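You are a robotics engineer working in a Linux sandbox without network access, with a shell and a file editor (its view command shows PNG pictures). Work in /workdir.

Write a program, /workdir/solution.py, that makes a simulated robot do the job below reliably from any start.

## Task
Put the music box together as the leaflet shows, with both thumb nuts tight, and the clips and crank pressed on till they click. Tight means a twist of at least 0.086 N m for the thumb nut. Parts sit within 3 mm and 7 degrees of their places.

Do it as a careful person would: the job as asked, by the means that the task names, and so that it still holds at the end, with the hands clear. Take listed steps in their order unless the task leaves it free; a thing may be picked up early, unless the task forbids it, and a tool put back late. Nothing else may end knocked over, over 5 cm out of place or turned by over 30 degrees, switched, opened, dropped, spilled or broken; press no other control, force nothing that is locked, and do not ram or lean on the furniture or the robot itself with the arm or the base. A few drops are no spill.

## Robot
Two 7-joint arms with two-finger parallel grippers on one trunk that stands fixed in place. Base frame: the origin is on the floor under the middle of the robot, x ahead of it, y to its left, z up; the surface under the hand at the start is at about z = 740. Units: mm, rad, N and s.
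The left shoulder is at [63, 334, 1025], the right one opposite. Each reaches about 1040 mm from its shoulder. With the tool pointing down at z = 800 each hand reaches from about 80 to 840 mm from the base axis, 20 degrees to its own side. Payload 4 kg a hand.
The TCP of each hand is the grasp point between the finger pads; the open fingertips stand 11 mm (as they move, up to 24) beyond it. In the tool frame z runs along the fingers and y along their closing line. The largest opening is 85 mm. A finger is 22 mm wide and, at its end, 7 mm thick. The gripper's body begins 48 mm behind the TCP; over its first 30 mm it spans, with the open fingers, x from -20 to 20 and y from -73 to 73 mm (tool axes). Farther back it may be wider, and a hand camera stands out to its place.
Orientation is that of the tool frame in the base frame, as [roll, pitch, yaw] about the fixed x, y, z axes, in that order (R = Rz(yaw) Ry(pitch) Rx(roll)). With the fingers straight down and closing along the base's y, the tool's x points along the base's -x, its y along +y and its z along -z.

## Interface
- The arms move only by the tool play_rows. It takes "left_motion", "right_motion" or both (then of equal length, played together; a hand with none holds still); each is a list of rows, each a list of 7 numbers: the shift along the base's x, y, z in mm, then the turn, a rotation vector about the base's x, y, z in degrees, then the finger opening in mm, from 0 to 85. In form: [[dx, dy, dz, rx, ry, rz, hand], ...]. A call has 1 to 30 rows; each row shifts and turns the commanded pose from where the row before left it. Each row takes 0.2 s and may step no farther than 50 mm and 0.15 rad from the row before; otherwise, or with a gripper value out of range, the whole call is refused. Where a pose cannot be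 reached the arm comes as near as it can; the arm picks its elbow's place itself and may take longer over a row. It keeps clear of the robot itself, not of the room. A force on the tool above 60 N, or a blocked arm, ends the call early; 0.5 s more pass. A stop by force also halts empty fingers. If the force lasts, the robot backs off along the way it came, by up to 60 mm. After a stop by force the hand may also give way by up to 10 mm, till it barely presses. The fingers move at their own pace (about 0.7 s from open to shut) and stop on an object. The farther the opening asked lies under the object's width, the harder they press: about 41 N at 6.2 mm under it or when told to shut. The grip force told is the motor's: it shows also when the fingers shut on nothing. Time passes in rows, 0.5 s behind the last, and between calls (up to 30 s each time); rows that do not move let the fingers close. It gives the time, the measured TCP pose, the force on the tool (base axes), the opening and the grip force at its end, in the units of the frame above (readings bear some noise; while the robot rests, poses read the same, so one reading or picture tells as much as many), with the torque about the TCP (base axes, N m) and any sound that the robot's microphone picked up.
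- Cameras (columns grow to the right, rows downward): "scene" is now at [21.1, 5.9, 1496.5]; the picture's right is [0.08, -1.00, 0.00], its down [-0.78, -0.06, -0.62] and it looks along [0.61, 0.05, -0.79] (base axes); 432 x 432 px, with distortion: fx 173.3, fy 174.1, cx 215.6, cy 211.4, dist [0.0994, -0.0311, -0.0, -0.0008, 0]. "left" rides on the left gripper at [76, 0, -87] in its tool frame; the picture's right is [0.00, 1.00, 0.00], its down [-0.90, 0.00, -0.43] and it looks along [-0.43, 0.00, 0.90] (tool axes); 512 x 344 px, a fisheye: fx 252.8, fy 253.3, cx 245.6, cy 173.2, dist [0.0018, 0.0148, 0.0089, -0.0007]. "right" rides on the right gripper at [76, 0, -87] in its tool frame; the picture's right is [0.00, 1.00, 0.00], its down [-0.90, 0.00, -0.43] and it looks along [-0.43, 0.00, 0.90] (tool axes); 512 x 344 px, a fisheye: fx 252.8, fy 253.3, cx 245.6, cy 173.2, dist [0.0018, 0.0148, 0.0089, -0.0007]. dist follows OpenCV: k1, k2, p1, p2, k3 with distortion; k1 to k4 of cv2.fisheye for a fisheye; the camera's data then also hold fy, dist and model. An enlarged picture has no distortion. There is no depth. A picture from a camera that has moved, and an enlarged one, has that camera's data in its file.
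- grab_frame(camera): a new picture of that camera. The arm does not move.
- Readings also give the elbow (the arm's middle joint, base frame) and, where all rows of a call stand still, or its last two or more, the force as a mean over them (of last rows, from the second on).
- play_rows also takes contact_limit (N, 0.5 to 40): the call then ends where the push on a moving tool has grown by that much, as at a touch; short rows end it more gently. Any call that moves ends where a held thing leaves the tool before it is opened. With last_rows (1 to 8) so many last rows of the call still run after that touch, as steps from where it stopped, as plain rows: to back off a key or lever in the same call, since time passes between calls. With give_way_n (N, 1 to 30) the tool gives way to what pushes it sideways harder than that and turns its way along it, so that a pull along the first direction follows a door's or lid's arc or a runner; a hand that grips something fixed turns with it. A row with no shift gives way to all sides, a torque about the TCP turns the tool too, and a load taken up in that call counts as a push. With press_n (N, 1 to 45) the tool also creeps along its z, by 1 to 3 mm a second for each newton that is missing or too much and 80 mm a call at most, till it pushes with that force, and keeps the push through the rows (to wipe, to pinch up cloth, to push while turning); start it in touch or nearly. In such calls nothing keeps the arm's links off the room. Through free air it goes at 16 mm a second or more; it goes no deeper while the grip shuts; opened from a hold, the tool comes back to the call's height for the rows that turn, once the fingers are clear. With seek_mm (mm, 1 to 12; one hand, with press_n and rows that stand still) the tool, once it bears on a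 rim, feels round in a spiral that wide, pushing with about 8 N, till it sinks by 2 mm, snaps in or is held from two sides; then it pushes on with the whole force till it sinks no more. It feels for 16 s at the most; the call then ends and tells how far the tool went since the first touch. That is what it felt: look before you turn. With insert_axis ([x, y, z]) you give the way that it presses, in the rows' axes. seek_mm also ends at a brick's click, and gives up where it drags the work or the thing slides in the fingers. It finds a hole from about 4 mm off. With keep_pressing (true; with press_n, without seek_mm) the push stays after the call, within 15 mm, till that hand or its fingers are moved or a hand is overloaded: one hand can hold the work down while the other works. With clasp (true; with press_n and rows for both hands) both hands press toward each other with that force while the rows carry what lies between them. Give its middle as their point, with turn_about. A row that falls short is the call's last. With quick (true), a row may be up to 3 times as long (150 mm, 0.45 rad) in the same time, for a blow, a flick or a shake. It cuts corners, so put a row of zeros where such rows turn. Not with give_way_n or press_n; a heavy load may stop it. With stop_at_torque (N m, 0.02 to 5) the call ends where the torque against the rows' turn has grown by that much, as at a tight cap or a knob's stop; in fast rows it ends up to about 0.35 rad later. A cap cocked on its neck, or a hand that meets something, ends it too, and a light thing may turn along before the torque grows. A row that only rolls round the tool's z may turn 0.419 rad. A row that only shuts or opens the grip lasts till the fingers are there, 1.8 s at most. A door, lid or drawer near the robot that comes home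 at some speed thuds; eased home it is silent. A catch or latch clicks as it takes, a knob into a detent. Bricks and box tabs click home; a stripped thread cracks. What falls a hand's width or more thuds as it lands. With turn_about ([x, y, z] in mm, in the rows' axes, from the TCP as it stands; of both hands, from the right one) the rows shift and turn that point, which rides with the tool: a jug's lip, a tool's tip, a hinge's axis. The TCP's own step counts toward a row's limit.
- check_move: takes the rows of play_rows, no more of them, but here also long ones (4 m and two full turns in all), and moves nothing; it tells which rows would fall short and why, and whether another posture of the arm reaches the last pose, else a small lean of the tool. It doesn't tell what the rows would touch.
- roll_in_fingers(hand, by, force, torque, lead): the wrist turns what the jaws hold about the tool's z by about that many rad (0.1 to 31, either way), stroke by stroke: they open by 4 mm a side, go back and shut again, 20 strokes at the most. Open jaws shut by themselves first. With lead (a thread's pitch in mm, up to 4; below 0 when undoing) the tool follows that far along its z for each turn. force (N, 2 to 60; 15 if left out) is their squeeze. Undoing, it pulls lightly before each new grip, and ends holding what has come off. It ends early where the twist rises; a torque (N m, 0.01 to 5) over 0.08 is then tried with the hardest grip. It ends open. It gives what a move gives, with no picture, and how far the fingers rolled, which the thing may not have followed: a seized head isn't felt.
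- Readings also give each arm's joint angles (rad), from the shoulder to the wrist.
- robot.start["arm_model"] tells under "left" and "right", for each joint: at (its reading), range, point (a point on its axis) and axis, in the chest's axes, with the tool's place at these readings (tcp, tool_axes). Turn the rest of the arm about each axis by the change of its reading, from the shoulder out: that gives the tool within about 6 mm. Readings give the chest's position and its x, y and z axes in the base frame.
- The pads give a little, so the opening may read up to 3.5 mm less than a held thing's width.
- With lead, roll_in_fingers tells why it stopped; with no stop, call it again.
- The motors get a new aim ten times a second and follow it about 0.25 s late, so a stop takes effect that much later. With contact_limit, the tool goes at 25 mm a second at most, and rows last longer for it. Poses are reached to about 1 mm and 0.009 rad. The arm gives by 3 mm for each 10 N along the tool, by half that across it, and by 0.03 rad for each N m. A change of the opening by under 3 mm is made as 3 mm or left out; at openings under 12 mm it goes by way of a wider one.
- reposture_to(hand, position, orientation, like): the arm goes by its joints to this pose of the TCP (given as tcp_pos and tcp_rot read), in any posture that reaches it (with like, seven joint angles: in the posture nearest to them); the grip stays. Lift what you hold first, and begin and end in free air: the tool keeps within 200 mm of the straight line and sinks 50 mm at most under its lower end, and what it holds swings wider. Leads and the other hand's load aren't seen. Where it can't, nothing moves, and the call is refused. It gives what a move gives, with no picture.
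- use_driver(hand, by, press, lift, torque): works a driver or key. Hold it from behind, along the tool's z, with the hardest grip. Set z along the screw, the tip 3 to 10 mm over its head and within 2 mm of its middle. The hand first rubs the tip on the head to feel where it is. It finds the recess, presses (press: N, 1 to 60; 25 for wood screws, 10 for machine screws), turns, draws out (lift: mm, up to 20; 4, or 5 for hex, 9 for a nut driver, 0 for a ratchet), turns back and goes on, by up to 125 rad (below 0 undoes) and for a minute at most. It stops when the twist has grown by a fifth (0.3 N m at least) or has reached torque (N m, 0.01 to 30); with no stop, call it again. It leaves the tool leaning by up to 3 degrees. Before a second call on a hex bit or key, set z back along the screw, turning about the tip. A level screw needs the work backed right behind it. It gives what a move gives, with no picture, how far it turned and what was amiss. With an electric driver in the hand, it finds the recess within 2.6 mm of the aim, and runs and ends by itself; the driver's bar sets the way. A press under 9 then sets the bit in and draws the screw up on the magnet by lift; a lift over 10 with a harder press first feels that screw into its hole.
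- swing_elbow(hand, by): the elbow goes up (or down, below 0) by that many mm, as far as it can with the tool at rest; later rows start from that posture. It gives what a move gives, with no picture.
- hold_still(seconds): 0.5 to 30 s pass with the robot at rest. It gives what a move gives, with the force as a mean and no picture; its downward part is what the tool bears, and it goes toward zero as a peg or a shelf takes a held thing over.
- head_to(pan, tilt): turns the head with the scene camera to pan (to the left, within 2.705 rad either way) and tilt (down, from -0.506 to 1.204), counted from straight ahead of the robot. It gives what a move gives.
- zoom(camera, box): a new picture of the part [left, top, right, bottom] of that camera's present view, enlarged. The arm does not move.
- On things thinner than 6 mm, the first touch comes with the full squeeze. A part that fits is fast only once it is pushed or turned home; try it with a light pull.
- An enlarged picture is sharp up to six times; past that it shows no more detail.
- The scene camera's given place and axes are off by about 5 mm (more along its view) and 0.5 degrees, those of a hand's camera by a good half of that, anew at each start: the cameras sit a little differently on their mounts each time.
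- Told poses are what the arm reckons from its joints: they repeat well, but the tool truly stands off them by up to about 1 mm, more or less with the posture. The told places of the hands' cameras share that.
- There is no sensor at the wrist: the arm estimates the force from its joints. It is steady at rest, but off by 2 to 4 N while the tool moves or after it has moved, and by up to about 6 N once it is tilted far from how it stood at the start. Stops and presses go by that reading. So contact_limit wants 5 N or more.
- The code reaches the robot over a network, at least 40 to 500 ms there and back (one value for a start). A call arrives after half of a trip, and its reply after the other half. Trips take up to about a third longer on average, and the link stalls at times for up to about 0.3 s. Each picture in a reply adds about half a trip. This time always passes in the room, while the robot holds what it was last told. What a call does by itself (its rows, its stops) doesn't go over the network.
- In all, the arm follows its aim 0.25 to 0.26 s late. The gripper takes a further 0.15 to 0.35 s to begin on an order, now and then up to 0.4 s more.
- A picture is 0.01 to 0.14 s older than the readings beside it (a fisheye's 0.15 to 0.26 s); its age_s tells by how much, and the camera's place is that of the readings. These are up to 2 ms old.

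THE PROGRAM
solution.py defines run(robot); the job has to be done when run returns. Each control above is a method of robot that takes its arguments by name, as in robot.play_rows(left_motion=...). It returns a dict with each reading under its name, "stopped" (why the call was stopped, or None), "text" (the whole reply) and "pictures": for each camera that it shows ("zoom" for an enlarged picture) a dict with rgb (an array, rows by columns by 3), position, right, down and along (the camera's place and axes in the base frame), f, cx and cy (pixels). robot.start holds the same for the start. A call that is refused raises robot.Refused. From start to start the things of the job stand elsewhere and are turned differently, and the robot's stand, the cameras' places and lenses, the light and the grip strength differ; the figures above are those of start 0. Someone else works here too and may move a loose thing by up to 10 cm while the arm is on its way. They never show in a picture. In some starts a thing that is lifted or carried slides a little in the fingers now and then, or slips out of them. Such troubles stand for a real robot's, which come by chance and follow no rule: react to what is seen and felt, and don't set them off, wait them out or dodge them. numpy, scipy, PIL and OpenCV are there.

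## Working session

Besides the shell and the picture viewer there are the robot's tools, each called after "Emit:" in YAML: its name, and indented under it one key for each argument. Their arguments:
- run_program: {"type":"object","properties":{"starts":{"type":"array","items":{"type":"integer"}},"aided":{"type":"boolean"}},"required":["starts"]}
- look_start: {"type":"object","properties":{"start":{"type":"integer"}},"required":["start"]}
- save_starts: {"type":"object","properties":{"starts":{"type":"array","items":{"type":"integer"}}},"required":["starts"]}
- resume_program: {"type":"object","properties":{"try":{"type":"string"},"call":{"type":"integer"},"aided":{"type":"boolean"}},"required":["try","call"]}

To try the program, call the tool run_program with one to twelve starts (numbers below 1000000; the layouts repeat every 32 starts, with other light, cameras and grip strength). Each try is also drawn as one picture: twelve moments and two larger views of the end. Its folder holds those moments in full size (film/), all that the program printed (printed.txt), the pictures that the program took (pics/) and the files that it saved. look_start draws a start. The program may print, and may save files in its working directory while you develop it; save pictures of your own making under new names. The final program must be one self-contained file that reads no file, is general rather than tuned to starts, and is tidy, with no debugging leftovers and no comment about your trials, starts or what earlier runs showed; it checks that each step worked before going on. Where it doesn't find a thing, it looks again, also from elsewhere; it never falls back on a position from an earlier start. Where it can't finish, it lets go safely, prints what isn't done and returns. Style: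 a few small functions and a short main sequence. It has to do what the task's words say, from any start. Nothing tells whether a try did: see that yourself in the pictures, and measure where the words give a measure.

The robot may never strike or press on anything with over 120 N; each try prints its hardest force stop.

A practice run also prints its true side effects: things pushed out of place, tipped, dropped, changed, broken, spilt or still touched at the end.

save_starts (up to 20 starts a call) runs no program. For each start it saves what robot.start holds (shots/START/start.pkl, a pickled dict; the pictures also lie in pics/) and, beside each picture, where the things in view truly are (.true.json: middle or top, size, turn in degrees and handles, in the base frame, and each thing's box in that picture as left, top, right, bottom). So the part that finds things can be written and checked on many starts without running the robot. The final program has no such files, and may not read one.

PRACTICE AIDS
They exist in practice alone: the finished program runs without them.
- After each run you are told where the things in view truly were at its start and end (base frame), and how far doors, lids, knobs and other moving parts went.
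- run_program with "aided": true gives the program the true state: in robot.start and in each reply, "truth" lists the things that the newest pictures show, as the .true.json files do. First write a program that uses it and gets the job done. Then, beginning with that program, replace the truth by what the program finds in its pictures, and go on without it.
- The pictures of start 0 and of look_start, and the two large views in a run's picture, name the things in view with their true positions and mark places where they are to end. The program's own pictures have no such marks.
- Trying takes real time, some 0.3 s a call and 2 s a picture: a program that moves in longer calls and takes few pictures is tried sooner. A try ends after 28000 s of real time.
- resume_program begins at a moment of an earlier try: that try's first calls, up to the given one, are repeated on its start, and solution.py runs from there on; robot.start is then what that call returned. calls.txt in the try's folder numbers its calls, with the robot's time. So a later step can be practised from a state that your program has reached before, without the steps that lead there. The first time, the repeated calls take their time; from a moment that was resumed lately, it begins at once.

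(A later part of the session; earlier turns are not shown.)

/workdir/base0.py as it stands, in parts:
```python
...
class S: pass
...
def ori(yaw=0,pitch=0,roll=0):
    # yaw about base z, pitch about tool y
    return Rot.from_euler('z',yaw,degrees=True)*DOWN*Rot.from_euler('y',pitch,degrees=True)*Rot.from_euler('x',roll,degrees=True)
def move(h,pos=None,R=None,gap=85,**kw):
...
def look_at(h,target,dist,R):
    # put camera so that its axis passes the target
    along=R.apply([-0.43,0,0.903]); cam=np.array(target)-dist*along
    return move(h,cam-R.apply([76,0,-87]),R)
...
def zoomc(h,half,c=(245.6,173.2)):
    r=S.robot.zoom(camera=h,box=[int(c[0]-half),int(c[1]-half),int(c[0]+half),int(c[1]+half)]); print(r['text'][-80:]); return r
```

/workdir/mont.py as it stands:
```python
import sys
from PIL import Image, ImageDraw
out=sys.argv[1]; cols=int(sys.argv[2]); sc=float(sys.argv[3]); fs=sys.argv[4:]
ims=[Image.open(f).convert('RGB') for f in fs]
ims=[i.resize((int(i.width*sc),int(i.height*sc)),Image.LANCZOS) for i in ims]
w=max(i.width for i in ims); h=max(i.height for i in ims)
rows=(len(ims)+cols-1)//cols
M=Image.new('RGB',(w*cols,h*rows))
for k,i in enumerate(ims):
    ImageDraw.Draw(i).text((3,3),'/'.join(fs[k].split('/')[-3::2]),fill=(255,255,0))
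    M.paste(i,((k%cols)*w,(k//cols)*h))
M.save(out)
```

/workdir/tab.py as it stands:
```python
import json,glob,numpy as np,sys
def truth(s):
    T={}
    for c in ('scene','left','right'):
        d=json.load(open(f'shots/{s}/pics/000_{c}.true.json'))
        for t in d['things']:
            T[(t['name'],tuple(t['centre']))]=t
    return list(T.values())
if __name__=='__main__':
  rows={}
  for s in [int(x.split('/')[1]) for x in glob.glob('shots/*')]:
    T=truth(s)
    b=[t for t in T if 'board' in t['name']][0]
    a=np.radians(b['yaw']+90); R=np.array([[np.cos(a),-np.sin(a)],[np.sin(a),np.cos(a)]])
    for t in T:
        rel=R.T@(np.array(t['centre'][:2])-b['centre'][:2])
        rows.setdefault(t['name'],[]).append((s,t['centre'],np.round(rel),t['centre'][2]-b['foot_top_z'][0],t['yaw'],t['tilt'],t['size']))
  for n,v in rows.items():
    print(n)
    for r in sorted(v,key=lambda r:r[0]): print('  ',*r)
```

View /workdir/v/a.png

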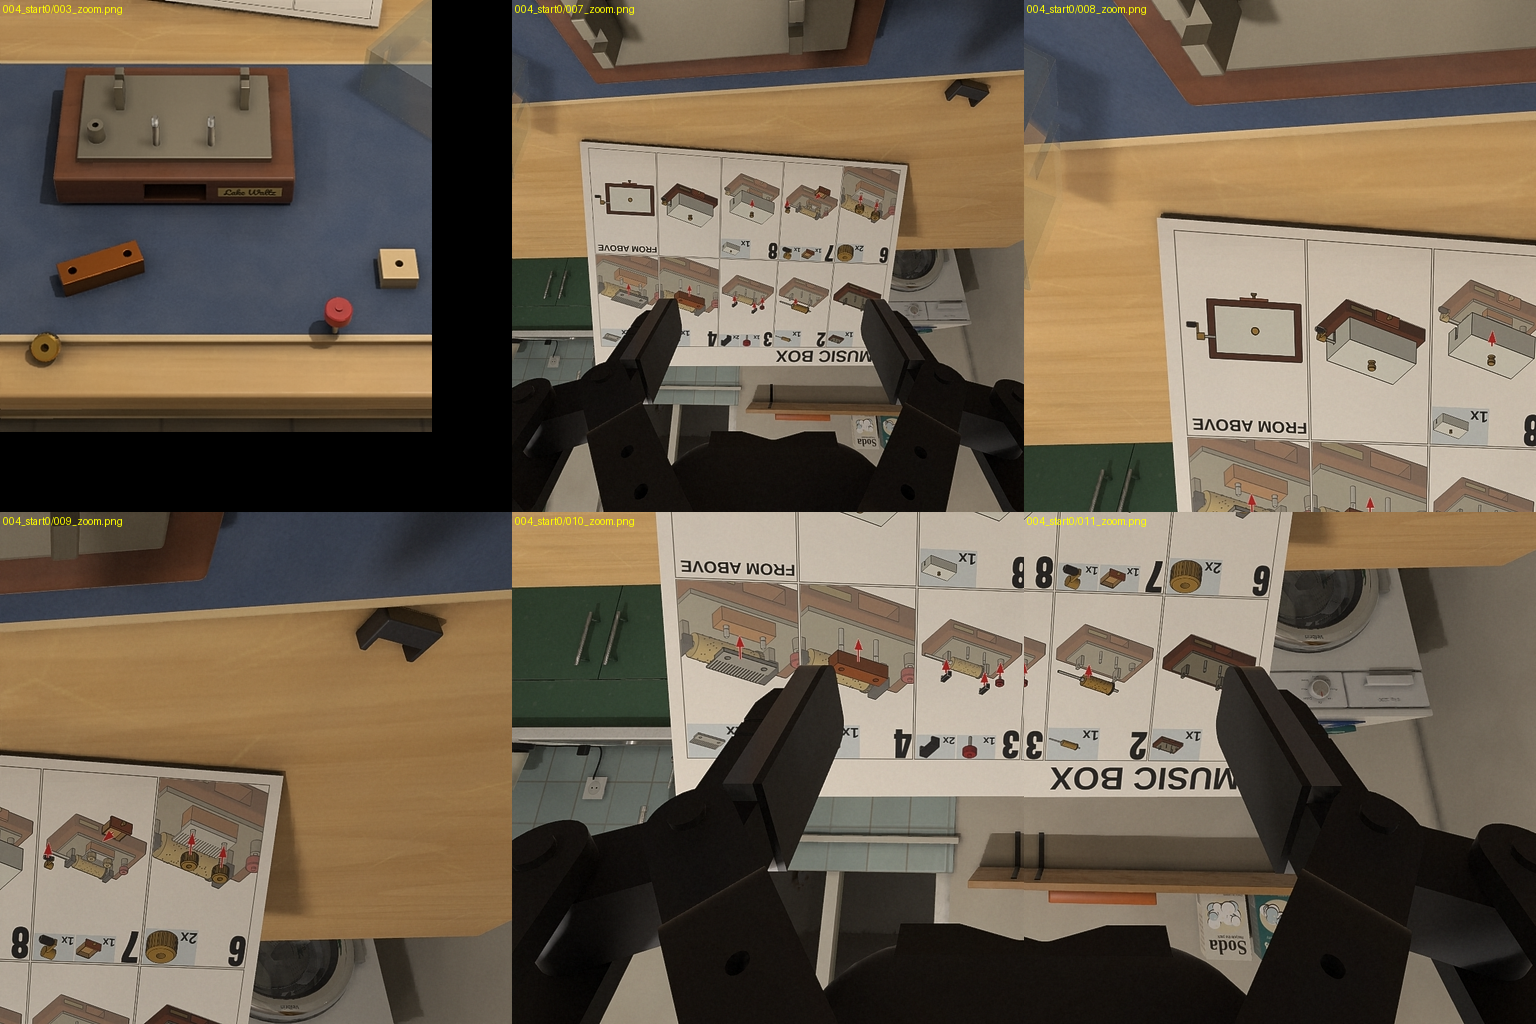

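```bash
cd /workdir; python3 mont.py v/a.png 3 1 runs/004_start0/pics/{002,014,017,019,022}_zoom.png runs/004_start0/pics/006_left.png
```

```text
(no output)
```

View /workdir/v/a.png

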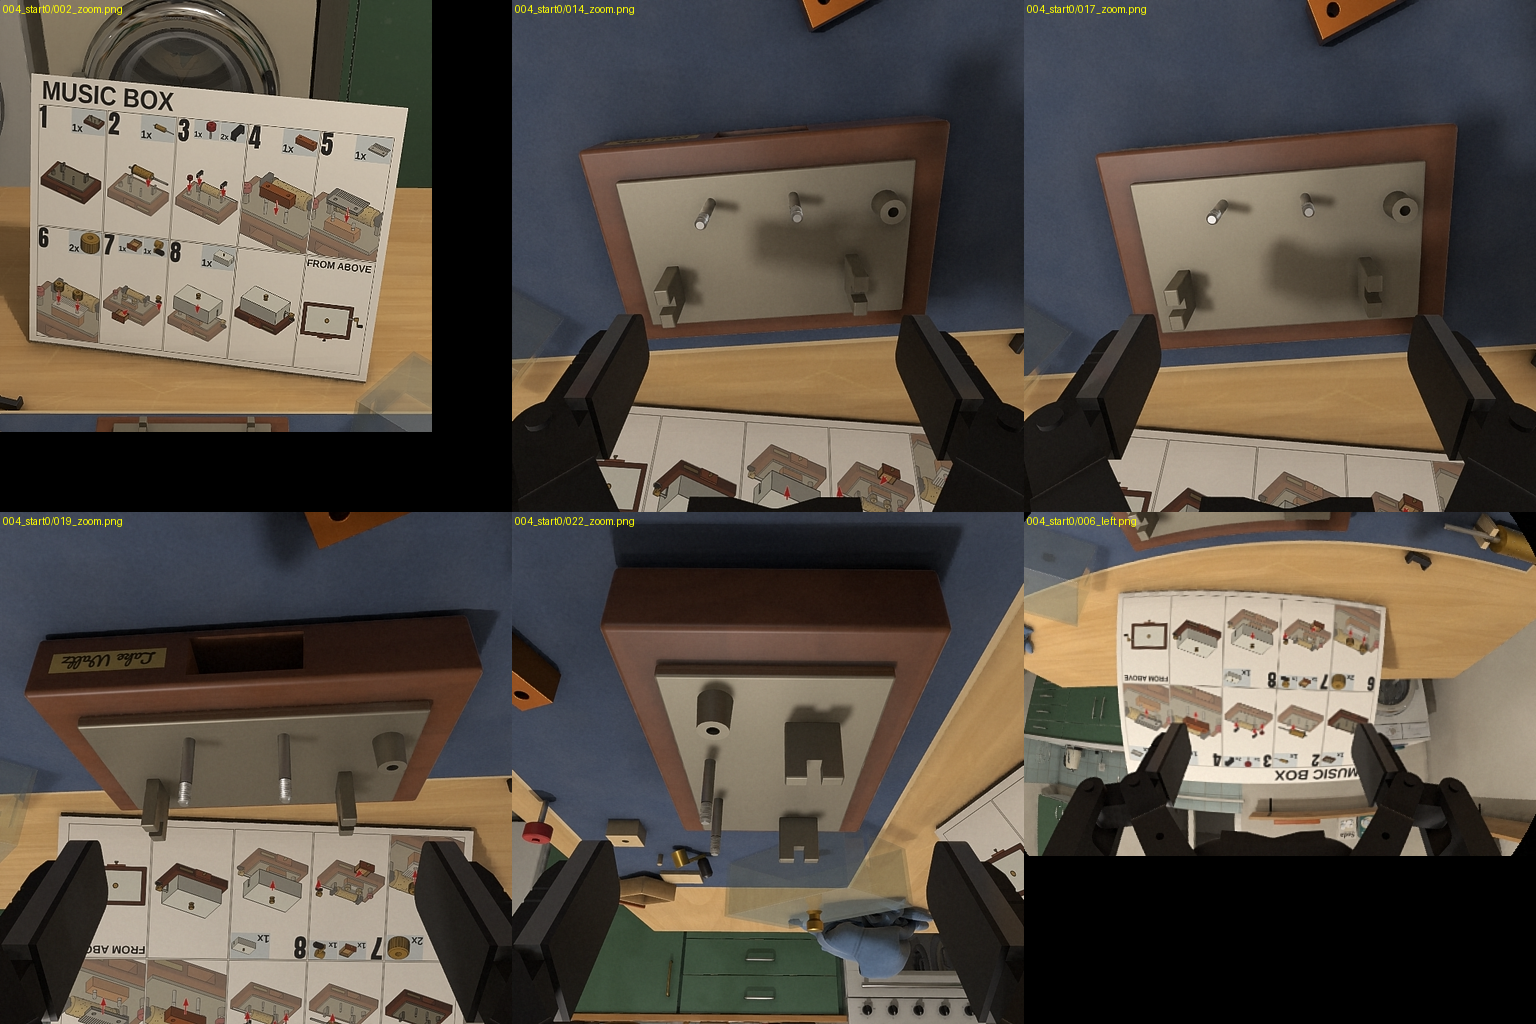

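```bash
cd /workdir; cat base0.py - > solution.py <<'E'
def run(robot):
    S.robot=robot; S.last=robot.start
    move('right',[400,-350,1075])
    look_at('left',[880,120,900],330,ori(0,-47))
    r=robot.grab_frame(camera='left'); p=r['pictures']['left']
    for c in [(122,102),(174,100),(226,98),(279,102),(331,110),(130,187),(175,190),(222,190),(270,190),(322,190)]:
        zoomc('left',42,c)
    for P,half in [([675,388,772],130),([500,282,759],60),([500,132,758],60),([499,397,754],42),([523,479,755],42),([426,167,752],42)]:
        for R in (ori(0,0),ori(0,-35)):
            look_at('left',P,220,R); zoomc('left',half)
    move('left',[450,400,1050],ori())
    for P,half in [([460,-65,767],42),([503,-315,764],70),([581,-188,763],42),([715,-190,789],120)]:
        for R in (ori(0,0),ori(0,-35),ori(70,-30)):
            look_at('right',P,240 if half<100 else 290,R); zoomc('right',half)
E
```

```text
(no output)
```

Emit:
run_program:
  starts: [0]

```text
start 0: the program ran to its end; ended at 80 s after 62 calls; force stops 0; side effects: none; picture: runs/005_start0/film.png
truly, at the start (base frame, mm): pin cylinder middle [675.0, 388.0, 772.0], turned 5.0 degrees; comb block middle [500.0, 132.0, 758.0], turned 115.0 degrees; steel comb middle [500.0, 282.0, 759.0], turned -85.0 degrees; flywheel middle [460.0, -65.0, 767.0], turned -6.0 degrees; trinket drawer middle [503.0, -315.0, 764.0], turned -47.0 degrees; clear cover middle [715.0, -190.0, 789.0], turned 52.0 degrees; bearing clip middle [758.0, 312.0, 746.0], turned 167.0 degrees; bearing clip middle [499.0, 397.0, 754.0], turned 124.0 degrees; thumb nut middle [523.0, 479.0, 755.0], turned 147.0 degrees; thumb nut middle [426.0, 167.0, 752.0], turned -135.0 degrees; crank middle [581.0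, -188.0, 763.0], turned 55.0 degrees; music box work board middle [600.0, 79.0, 758.0], turned -85.0 degrees; music box case middle [645.0, 83.0, 789.0], turned -85.0 degrees
truly, at the end (base frame, mm): pin cylinder middle [675.0, 388.0, 772.0], turned 5.0 degrees; comb block middle [500.0, 132.0, 758.0], turned 115.0 degrees; steel comb middle [500.0, 282.0, 759.0], turned -85.0 degrees; flywheel middle [460.0, -65.0, 767.0], turned -6.0 degrees; trinket drawer middle [503.0, -315.0, 764.0], turned -47.0 degrees; clear cover middle [715.0, -190.0, 789.0], turned 52.0 degrees; bearing clip middle [758.0, 312.0, 746.0], turned 167.0 degrees; thumb nut middle [426.0, 167.0, 752.0], turned -135.0 degrees; crank middle [581.0, -188.0, 763.0], turned 55.0 degrees; blue shorts middle [872.0, -515.0, 770.0], its own corners (two of the hem, then the upper outer ends) [[823.0, -511.0, 741.0], [836.0, -622.0, 741.0], [954.0, -634.0, 744.0], [967.0, -491.0, 743.0]], the middle of its top edge [902.0, -594.0, 741.0], 19% lying open; music box case middle [645.0, 83.0, 789.0], turned -85.0 degrees; music box work board middle [600.0, 79.0, 758.0], turned -85.0 degrees
 [3.138, 0.616, 3.142] None [0.154, 0.737, 1.14, 2.501, -1.869, 1.08, -0.731] 36.8
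5.98 times; it has an f, cx and cy of its own
left -> [407.6, 166.3, 863.5] [3.135, 0.002, -3.138] None [1.316, 0.908, 1.491, 2.012, -0.972, 1.237, -2.578] 39.9
5.98 times; it has an f, cx and cy of its own
left -> [364.6, 167.1, 841.9] [-3.135, 0.436, 3.136] None [1.71, 0.848, 1.557, 2.522, -1.539, 0.698, -2.176] 41.7
5.98 times; it has an f, cx and cy of its own
left -> [450.1, 399.1, 1048.9] [3.14, 0.0, -3.138] None [0.789, 0.557, 1.562, 1.63, -0.557, 1.515, -2.34] 45.1
right -> [433.0, -66.4, 897.6] [3.142, 0.0, 3.142] None [0.113, 0.644, -0.789, 1.679, 0.518, 1.038, 2.068] 48.1
5.98 times; it has an f, cx and cy of its own
right -> [363.3, -64.2, 857.1] [3.136, 0.611, 3.138] None [1.089, 0.449, -0.045, 2.33, 1.464, 0.567, 0.654] 51.4
5.98 times; it has an f, cx and cy of its own
right -> [431.0, -147.6, 866.1] [-3.137, 0.525, -1.915] None [-0.473, 0.557, -0.796, 2.211, 2.894, -0.239, 1.274] 54.4
5.98 times; it has an f, cx and cy of its own
right -> [475.2, -315.2, 894.3] [-3.142, -0.003, 3.136] None [0.36, 0.452, 0.452, 1.852, 2.894, -0.897, 0.204] 57.3
3.47 times; it has an f, cx and cy of its own
right -> [419.2, -314.3, 862.9] [-3.136, 0.492, -3.135] None [-0.091, 0.269, -0.199, 2.534, 2.562, 0.176, 0.515] 59.8
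3.47 times; it has an f, cx and cy of its own
right -> [474.1, -398.1, 862.2] [3.141, 0.525, -1.917] None [-1.047, 0.726, -0.777, 1.892, 3.081, -0.721, 1.677] 62.7
3.47 times; it has an f, cx and cy of its own
right -> [553.5, -187.8, 893.7] [-3.134, -0.005, 3.131] None [0.586, 0.66, 0.51, 1.501, 2.801, -1.079, -0.012] 65.7
5.98 times; it has an f, cx and cy of its own
right -> [484.8, -189.3, 853.2] [3.138, 0.616, -3.135] None [0.674, 0.45, 0.211, 2.375, 2.438, 0.293, 0.234] 68.0
5.98 times; it has an f, cx and cy of its own
right -> [550.1, -270.1, 861.8] [3.138, 0.522, -1.918] None [-0.66, 0.75, -0.73, 1.801, 3.081, -0.606, 1.384] 70.9
5.98 times; it has an f, cx and cy of its own
right -> [667.1, -190.2, 963.8] [-3.135, -0.005, 3.14] None [0.431, 0.864, 0.55, 0.855, 2.74, -1.511, -0.028] 74.2
1.81 times; it has an f, cx and cy of its own
right -> [573.8, -189.7, 904.2] [3.14, 0.614, -3.141] None [0.89, 0.483, 0.675, 2.086, 2.264, -0.119, 0.483] 76.6
1.81 times; it has an f, cx and cy of its own
right -> [671.4, -312.8, 915.4] [3.14, 0.524, -1.922] None [-0.257, 0.775, -0.056, 1.269, 2.594, -1.093, 1.693] 79.7
1.81 times; it has an f, cx and cy of its own
```

```bash
cd /workdir; sed -i 's/^ims=\[Image.open(f).convert(.RGB.) for f in fs\]/import os\nims=[Image.open(f).convert("RGB").rotate(180 if os.environ.get("ROT") else 0) for f in fs]/' mont.py; Z=($(ls runs/005_start0/pics/*zoom.png)); ROT=1 python3 mont.py v/a.png 3 1 ${Z[@]:3:6}; ROT=1 python3 mont.py v/b.png 3 1 ${Z[@]:0:3}; python3 mont.py v/c.png 4 0.85 ${Z[@]:10:12}; python3 mont.py v/d.png 3 0.85 ${Z[@]:22:12}; mkdir -p keep; cp -r runs/004_start0 runs/005_start0 keep/
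```

```text
(no output)
```

View /workdir/v/a.png

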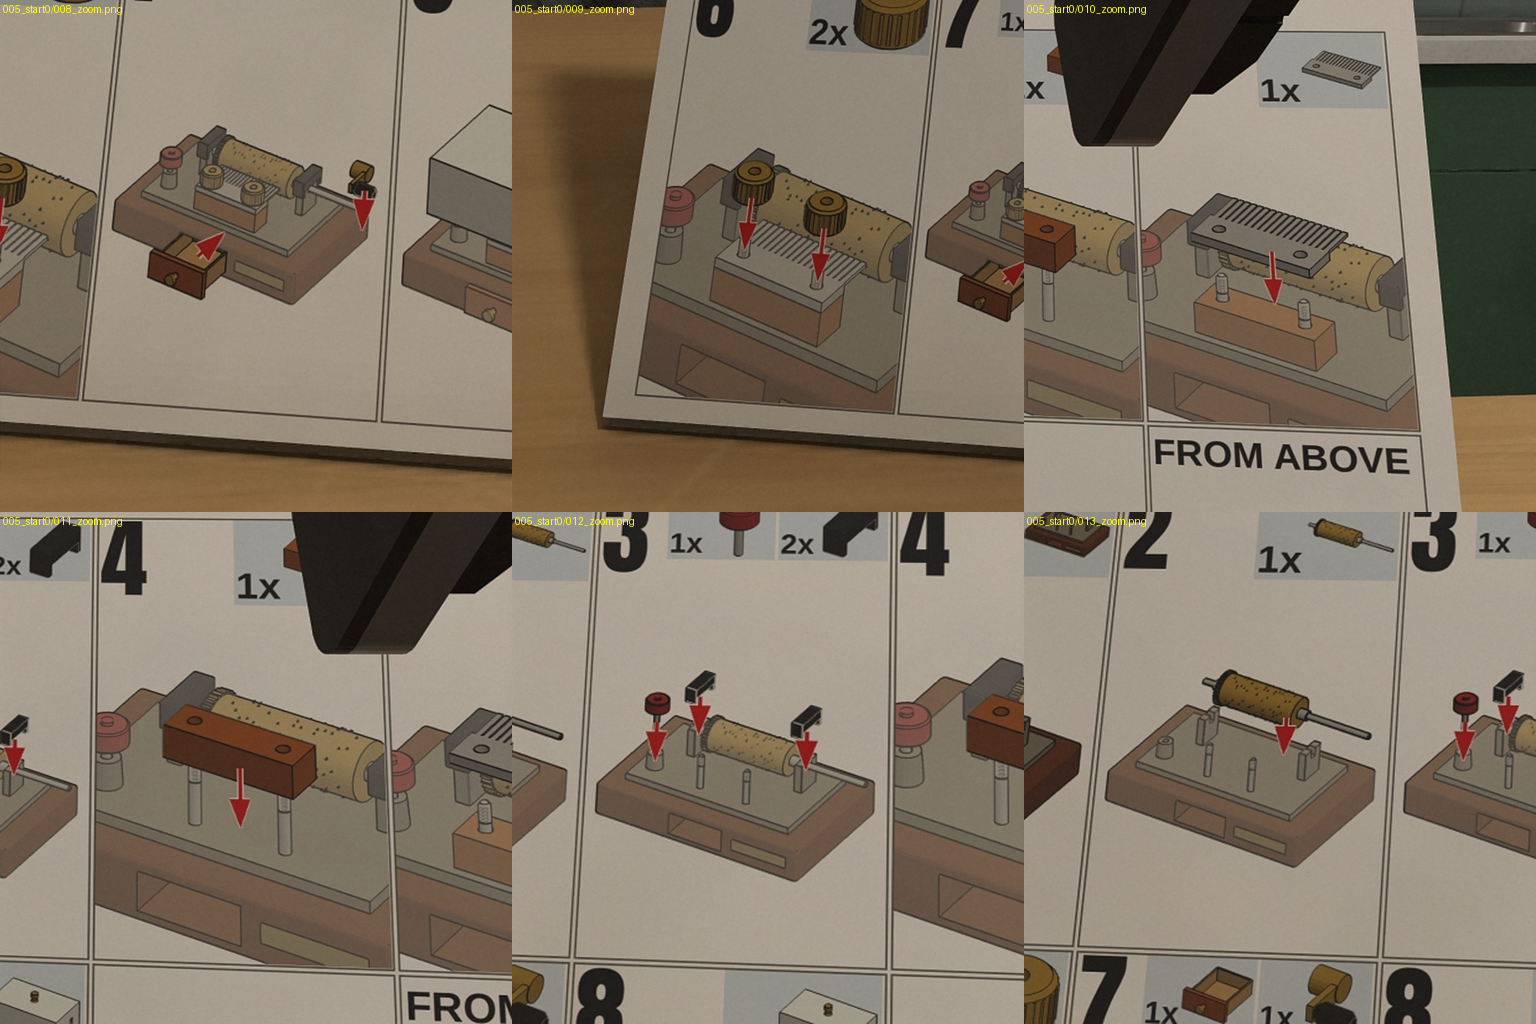

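View /workdir/v/b.png

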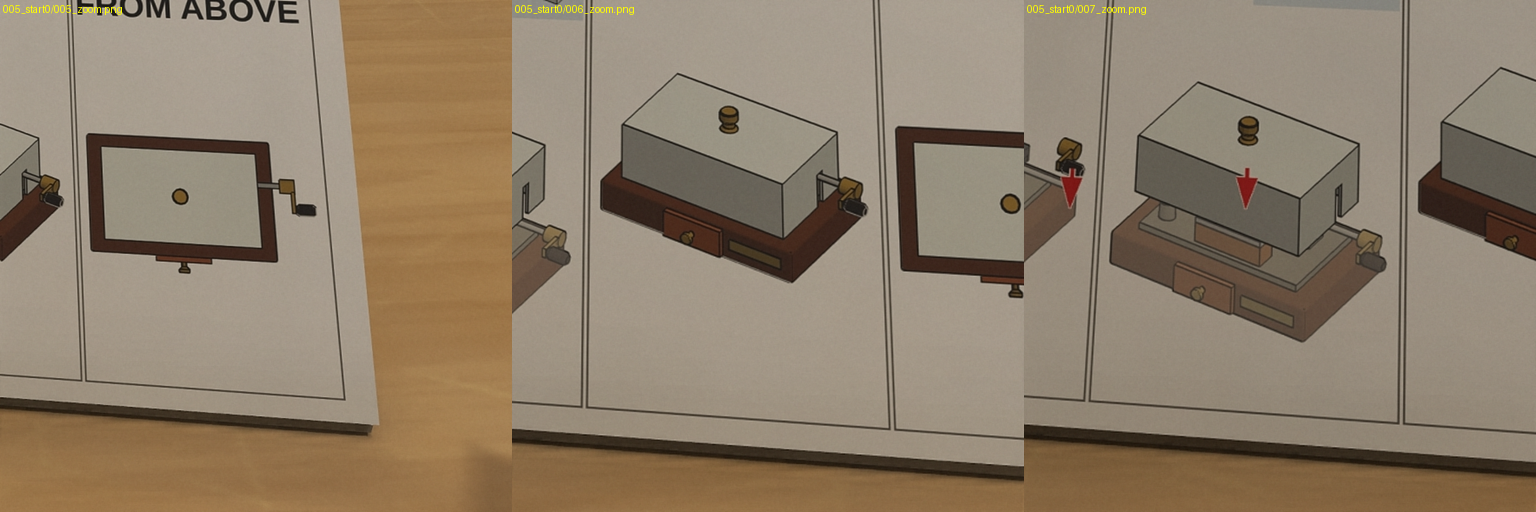

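View /workdir/v/c.png

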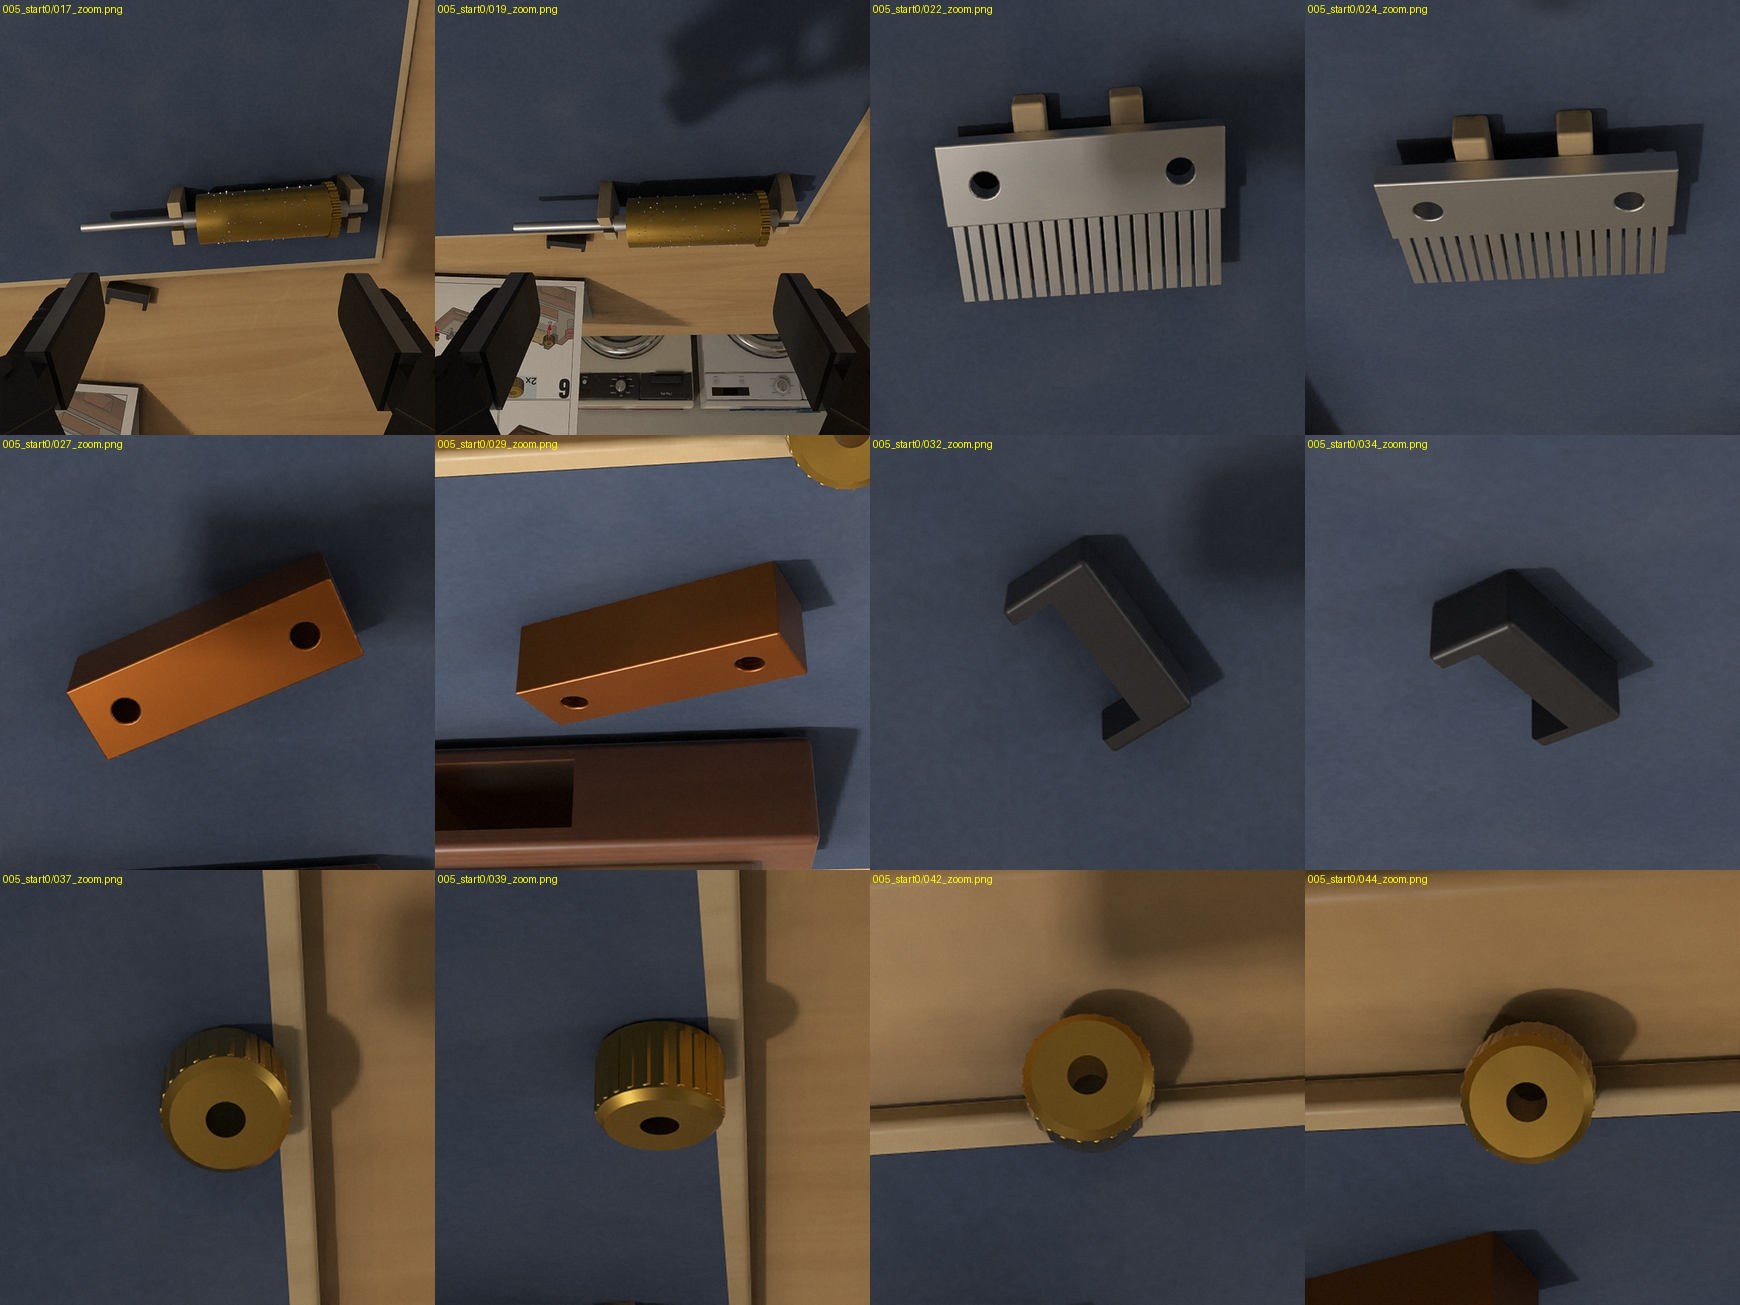

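View /workdir/v/d.png

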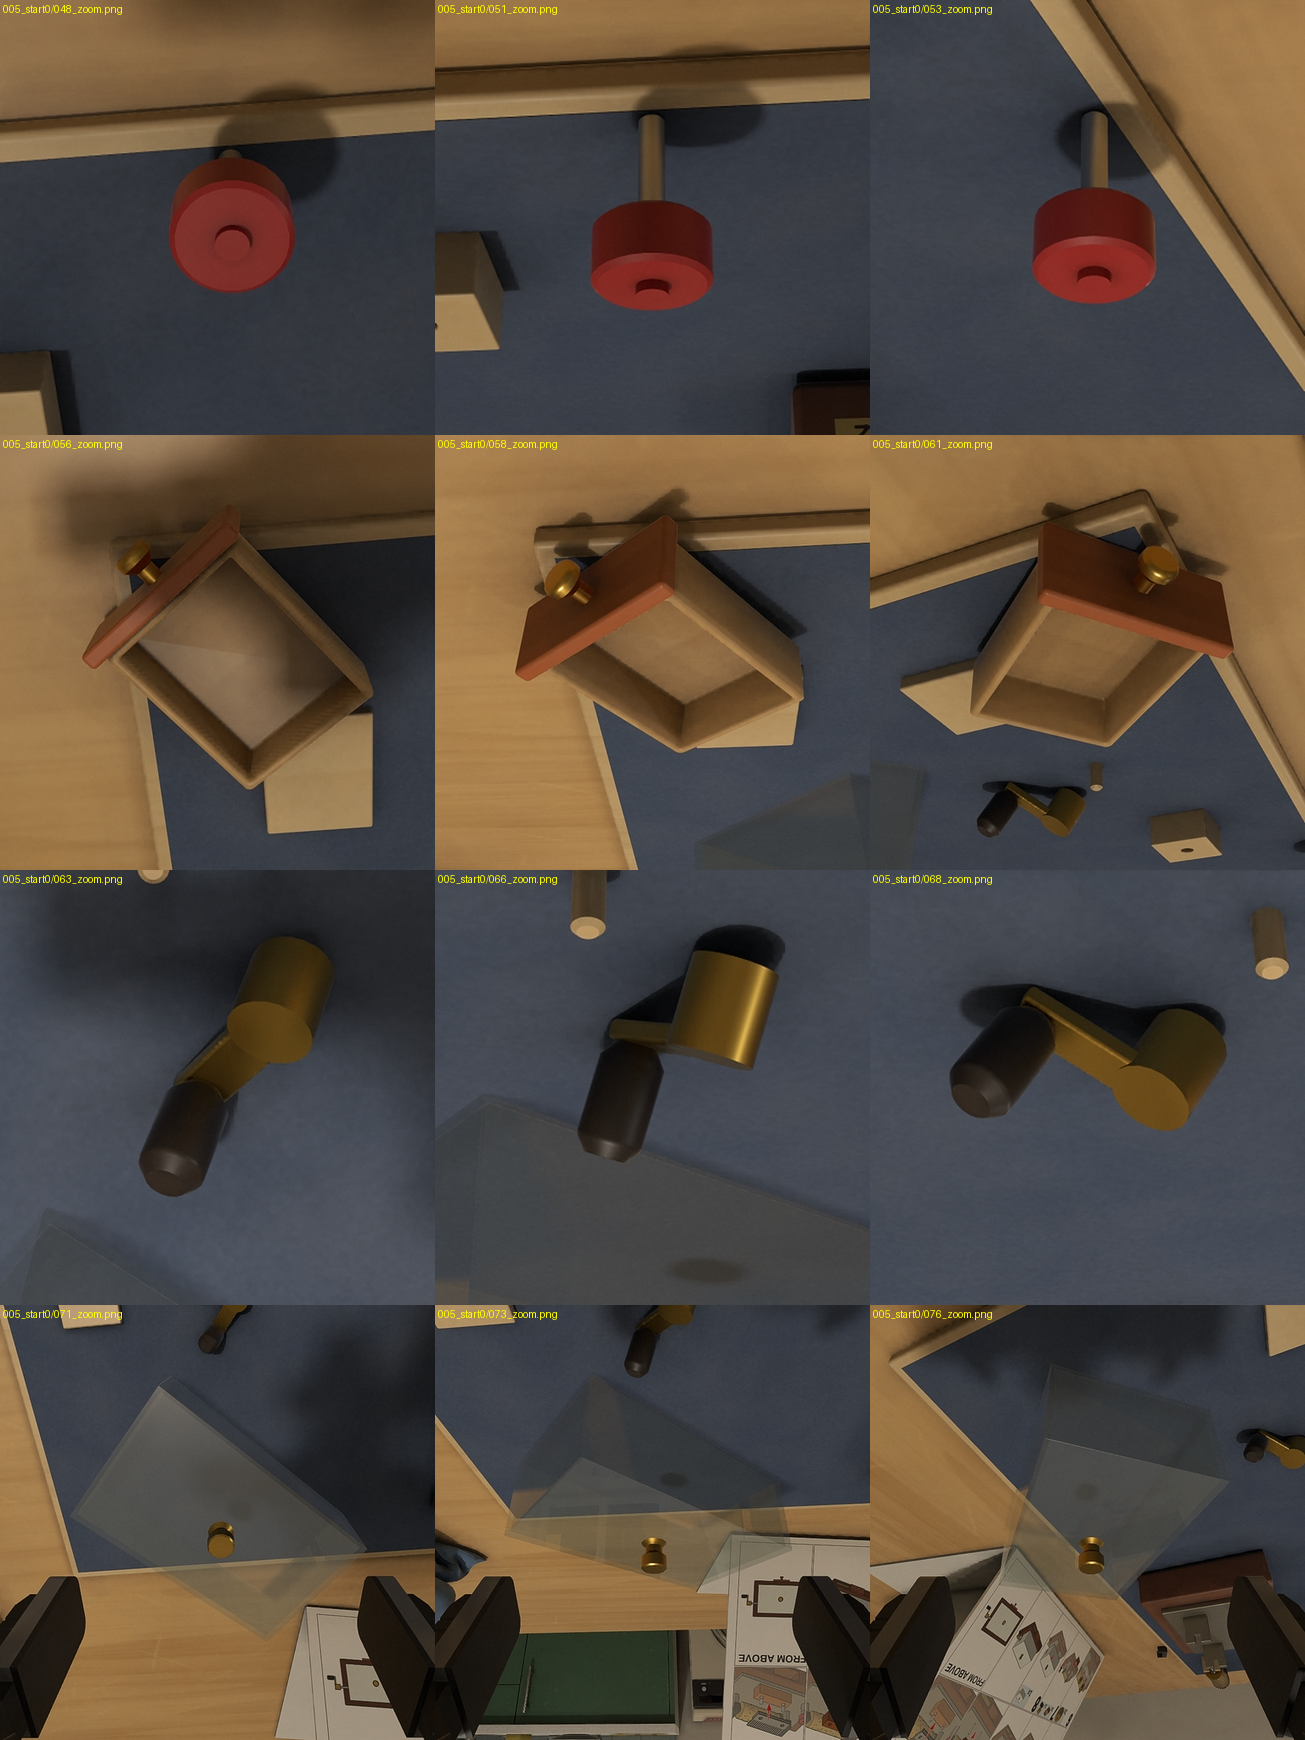

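```bash
cd /workdir
python3 - <<'E'
from PIL import Image
M=Image.new('RGB',(5*340,4*228))
for s in range(20):
    M.paste(Image.open(f'/workdir/shots/{s}/pics/000_left.png').resize((340,228),Image.LANCZOS),((s%5)*340,(s//5)*228))
M.save('/workdir/v/a.png')
E
python3 -c "
import numpy,scipy,cv2;print(numpy.__version__,scipy.__version__,cv2.__version__)"; free -g; which gcc g++; python3 -c "import matplotlib" 
```

```text
2.3.5 1.16.1 4.12.0
               total        used        free      shared  buff/cache   available
Mem:               3           0           3           0           0           3
Swap:              0           0           0which: no gcc in (/usr/local/sbin:/usr/local/bin:/usr/sbin:/usr/bin:/sbin:/bin)
which: no g++ in (/usr/local/sbin:/usr/local/bin:/usr/sbin:/usr/bin:/sbin:/bin)
Traceback (most recent call last):
  File "<string>", line 1, in <module>
    import matplotlib
ModuleNotFoundError: No module named 'matplotlib'
```

View /workdir/v/a.png

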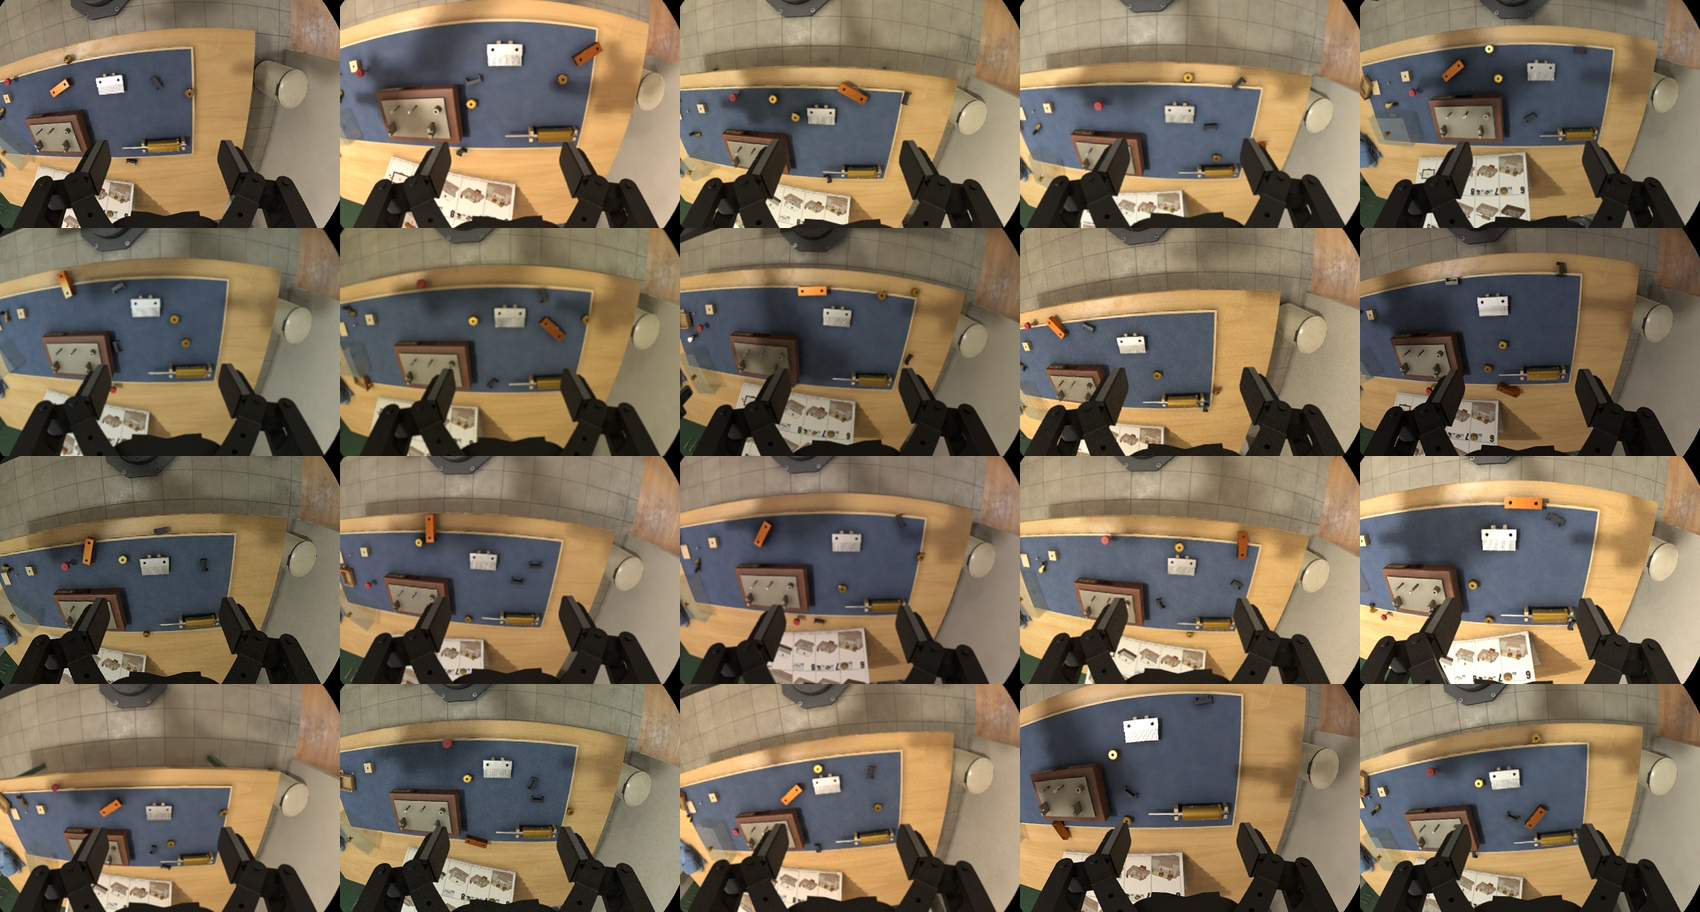

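```bash
cd /workdir; cat base0.py - > solution.py <<'E'
import pickle, time
def rep(h,pos,R,like=None):
    kw={} if like is None else {'like':like}
    try:
        S.last=S.robot.reposture_to(hand=h,position=list(map(float,pos)),orientation=list(R.as_euler('xyz')),**kw)
        print('rep',h,'->',S.last[h+'_tcp_pos'],S.last[h+'_tcp_rot'],S.last['stopped'],S.last[h+'_joint angles'],S.last['t'])
    except S.robot.Refused as e: print('refused',e)
def look2(h,target,dist,R):
    along=R.apply([-0.43,0,0.903]); cam=np.array(target)-dist*along
    rep(h,cam-R.apply([76,0,-87]),R)
def run(robot):
    S.robot=robot; S.last=robot.start
    print(robot.start['truth'][:3])
    move('right',[400,-350,1075])
    # own fingers
    move('left',[560,330,900])
    for g in (85,60,40,20,0):
        S.last=robot.play_rows(left_motion=[[0,0,0,0,0,0,g]]); print(g,S.last['left_finger_gap'],S.last['left_grip_force'],S.last['t'])
        zoomc('left',124,(245.6,220))
    move('left',[560,330,950])
    for yaw,pit in ((0,-10),(-60,-15),(-120,-10),(-170,5)):
        look2('left',[645,83,800],230,ori(yaw,pit)); r=zoomc('left',125)
    print(r['truth'])
    for c in ((190,130),(300,130),(190,210),(300,210)): zoomc('left',60,c)
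    rep('left',[450,100,900],ori(-90))
    # gripper seen from the right hand
    look2('right',[450,100,980],330,ori(90,-62)); zoomc('right',110)
    for g in (40,0):
        S.last=robot.play_rows(left_motion=[[0,0,0,0,0,0,g]]); zoomc('right',110)
    rep('left',[450,100,900],ori(-180)); zoomc('right',110); zoomc('right',42,(245,110))
    rep('left',[450,400,1000],ori(-180))
    rep('right',[450,-200,1000],ori(90))
    for yaw,pit in ((30,-25),(90,-25),(130,-10)):
        look2('right',[645,83,800],230,ori(yaw,pit)); r=zoomc('right',125)
    c=robot.check_move(right_motion=[[300,0,0,0,0,0,85]]); print({k:v for k,v in c.items()})
    c=robot.check_move(right_motion=[[-30,0,0,0,0,0,85]]); print({k:v for k,v in c.items()})
    print(S.last['text']); print(S.last.keys())
    t=time.process_time(); a=np.random.rand(2000,2000); 
    for i in range(10): np.sin(a)
    print('cpu',time.process_time()-t)
E
```

```text
(no output)
```

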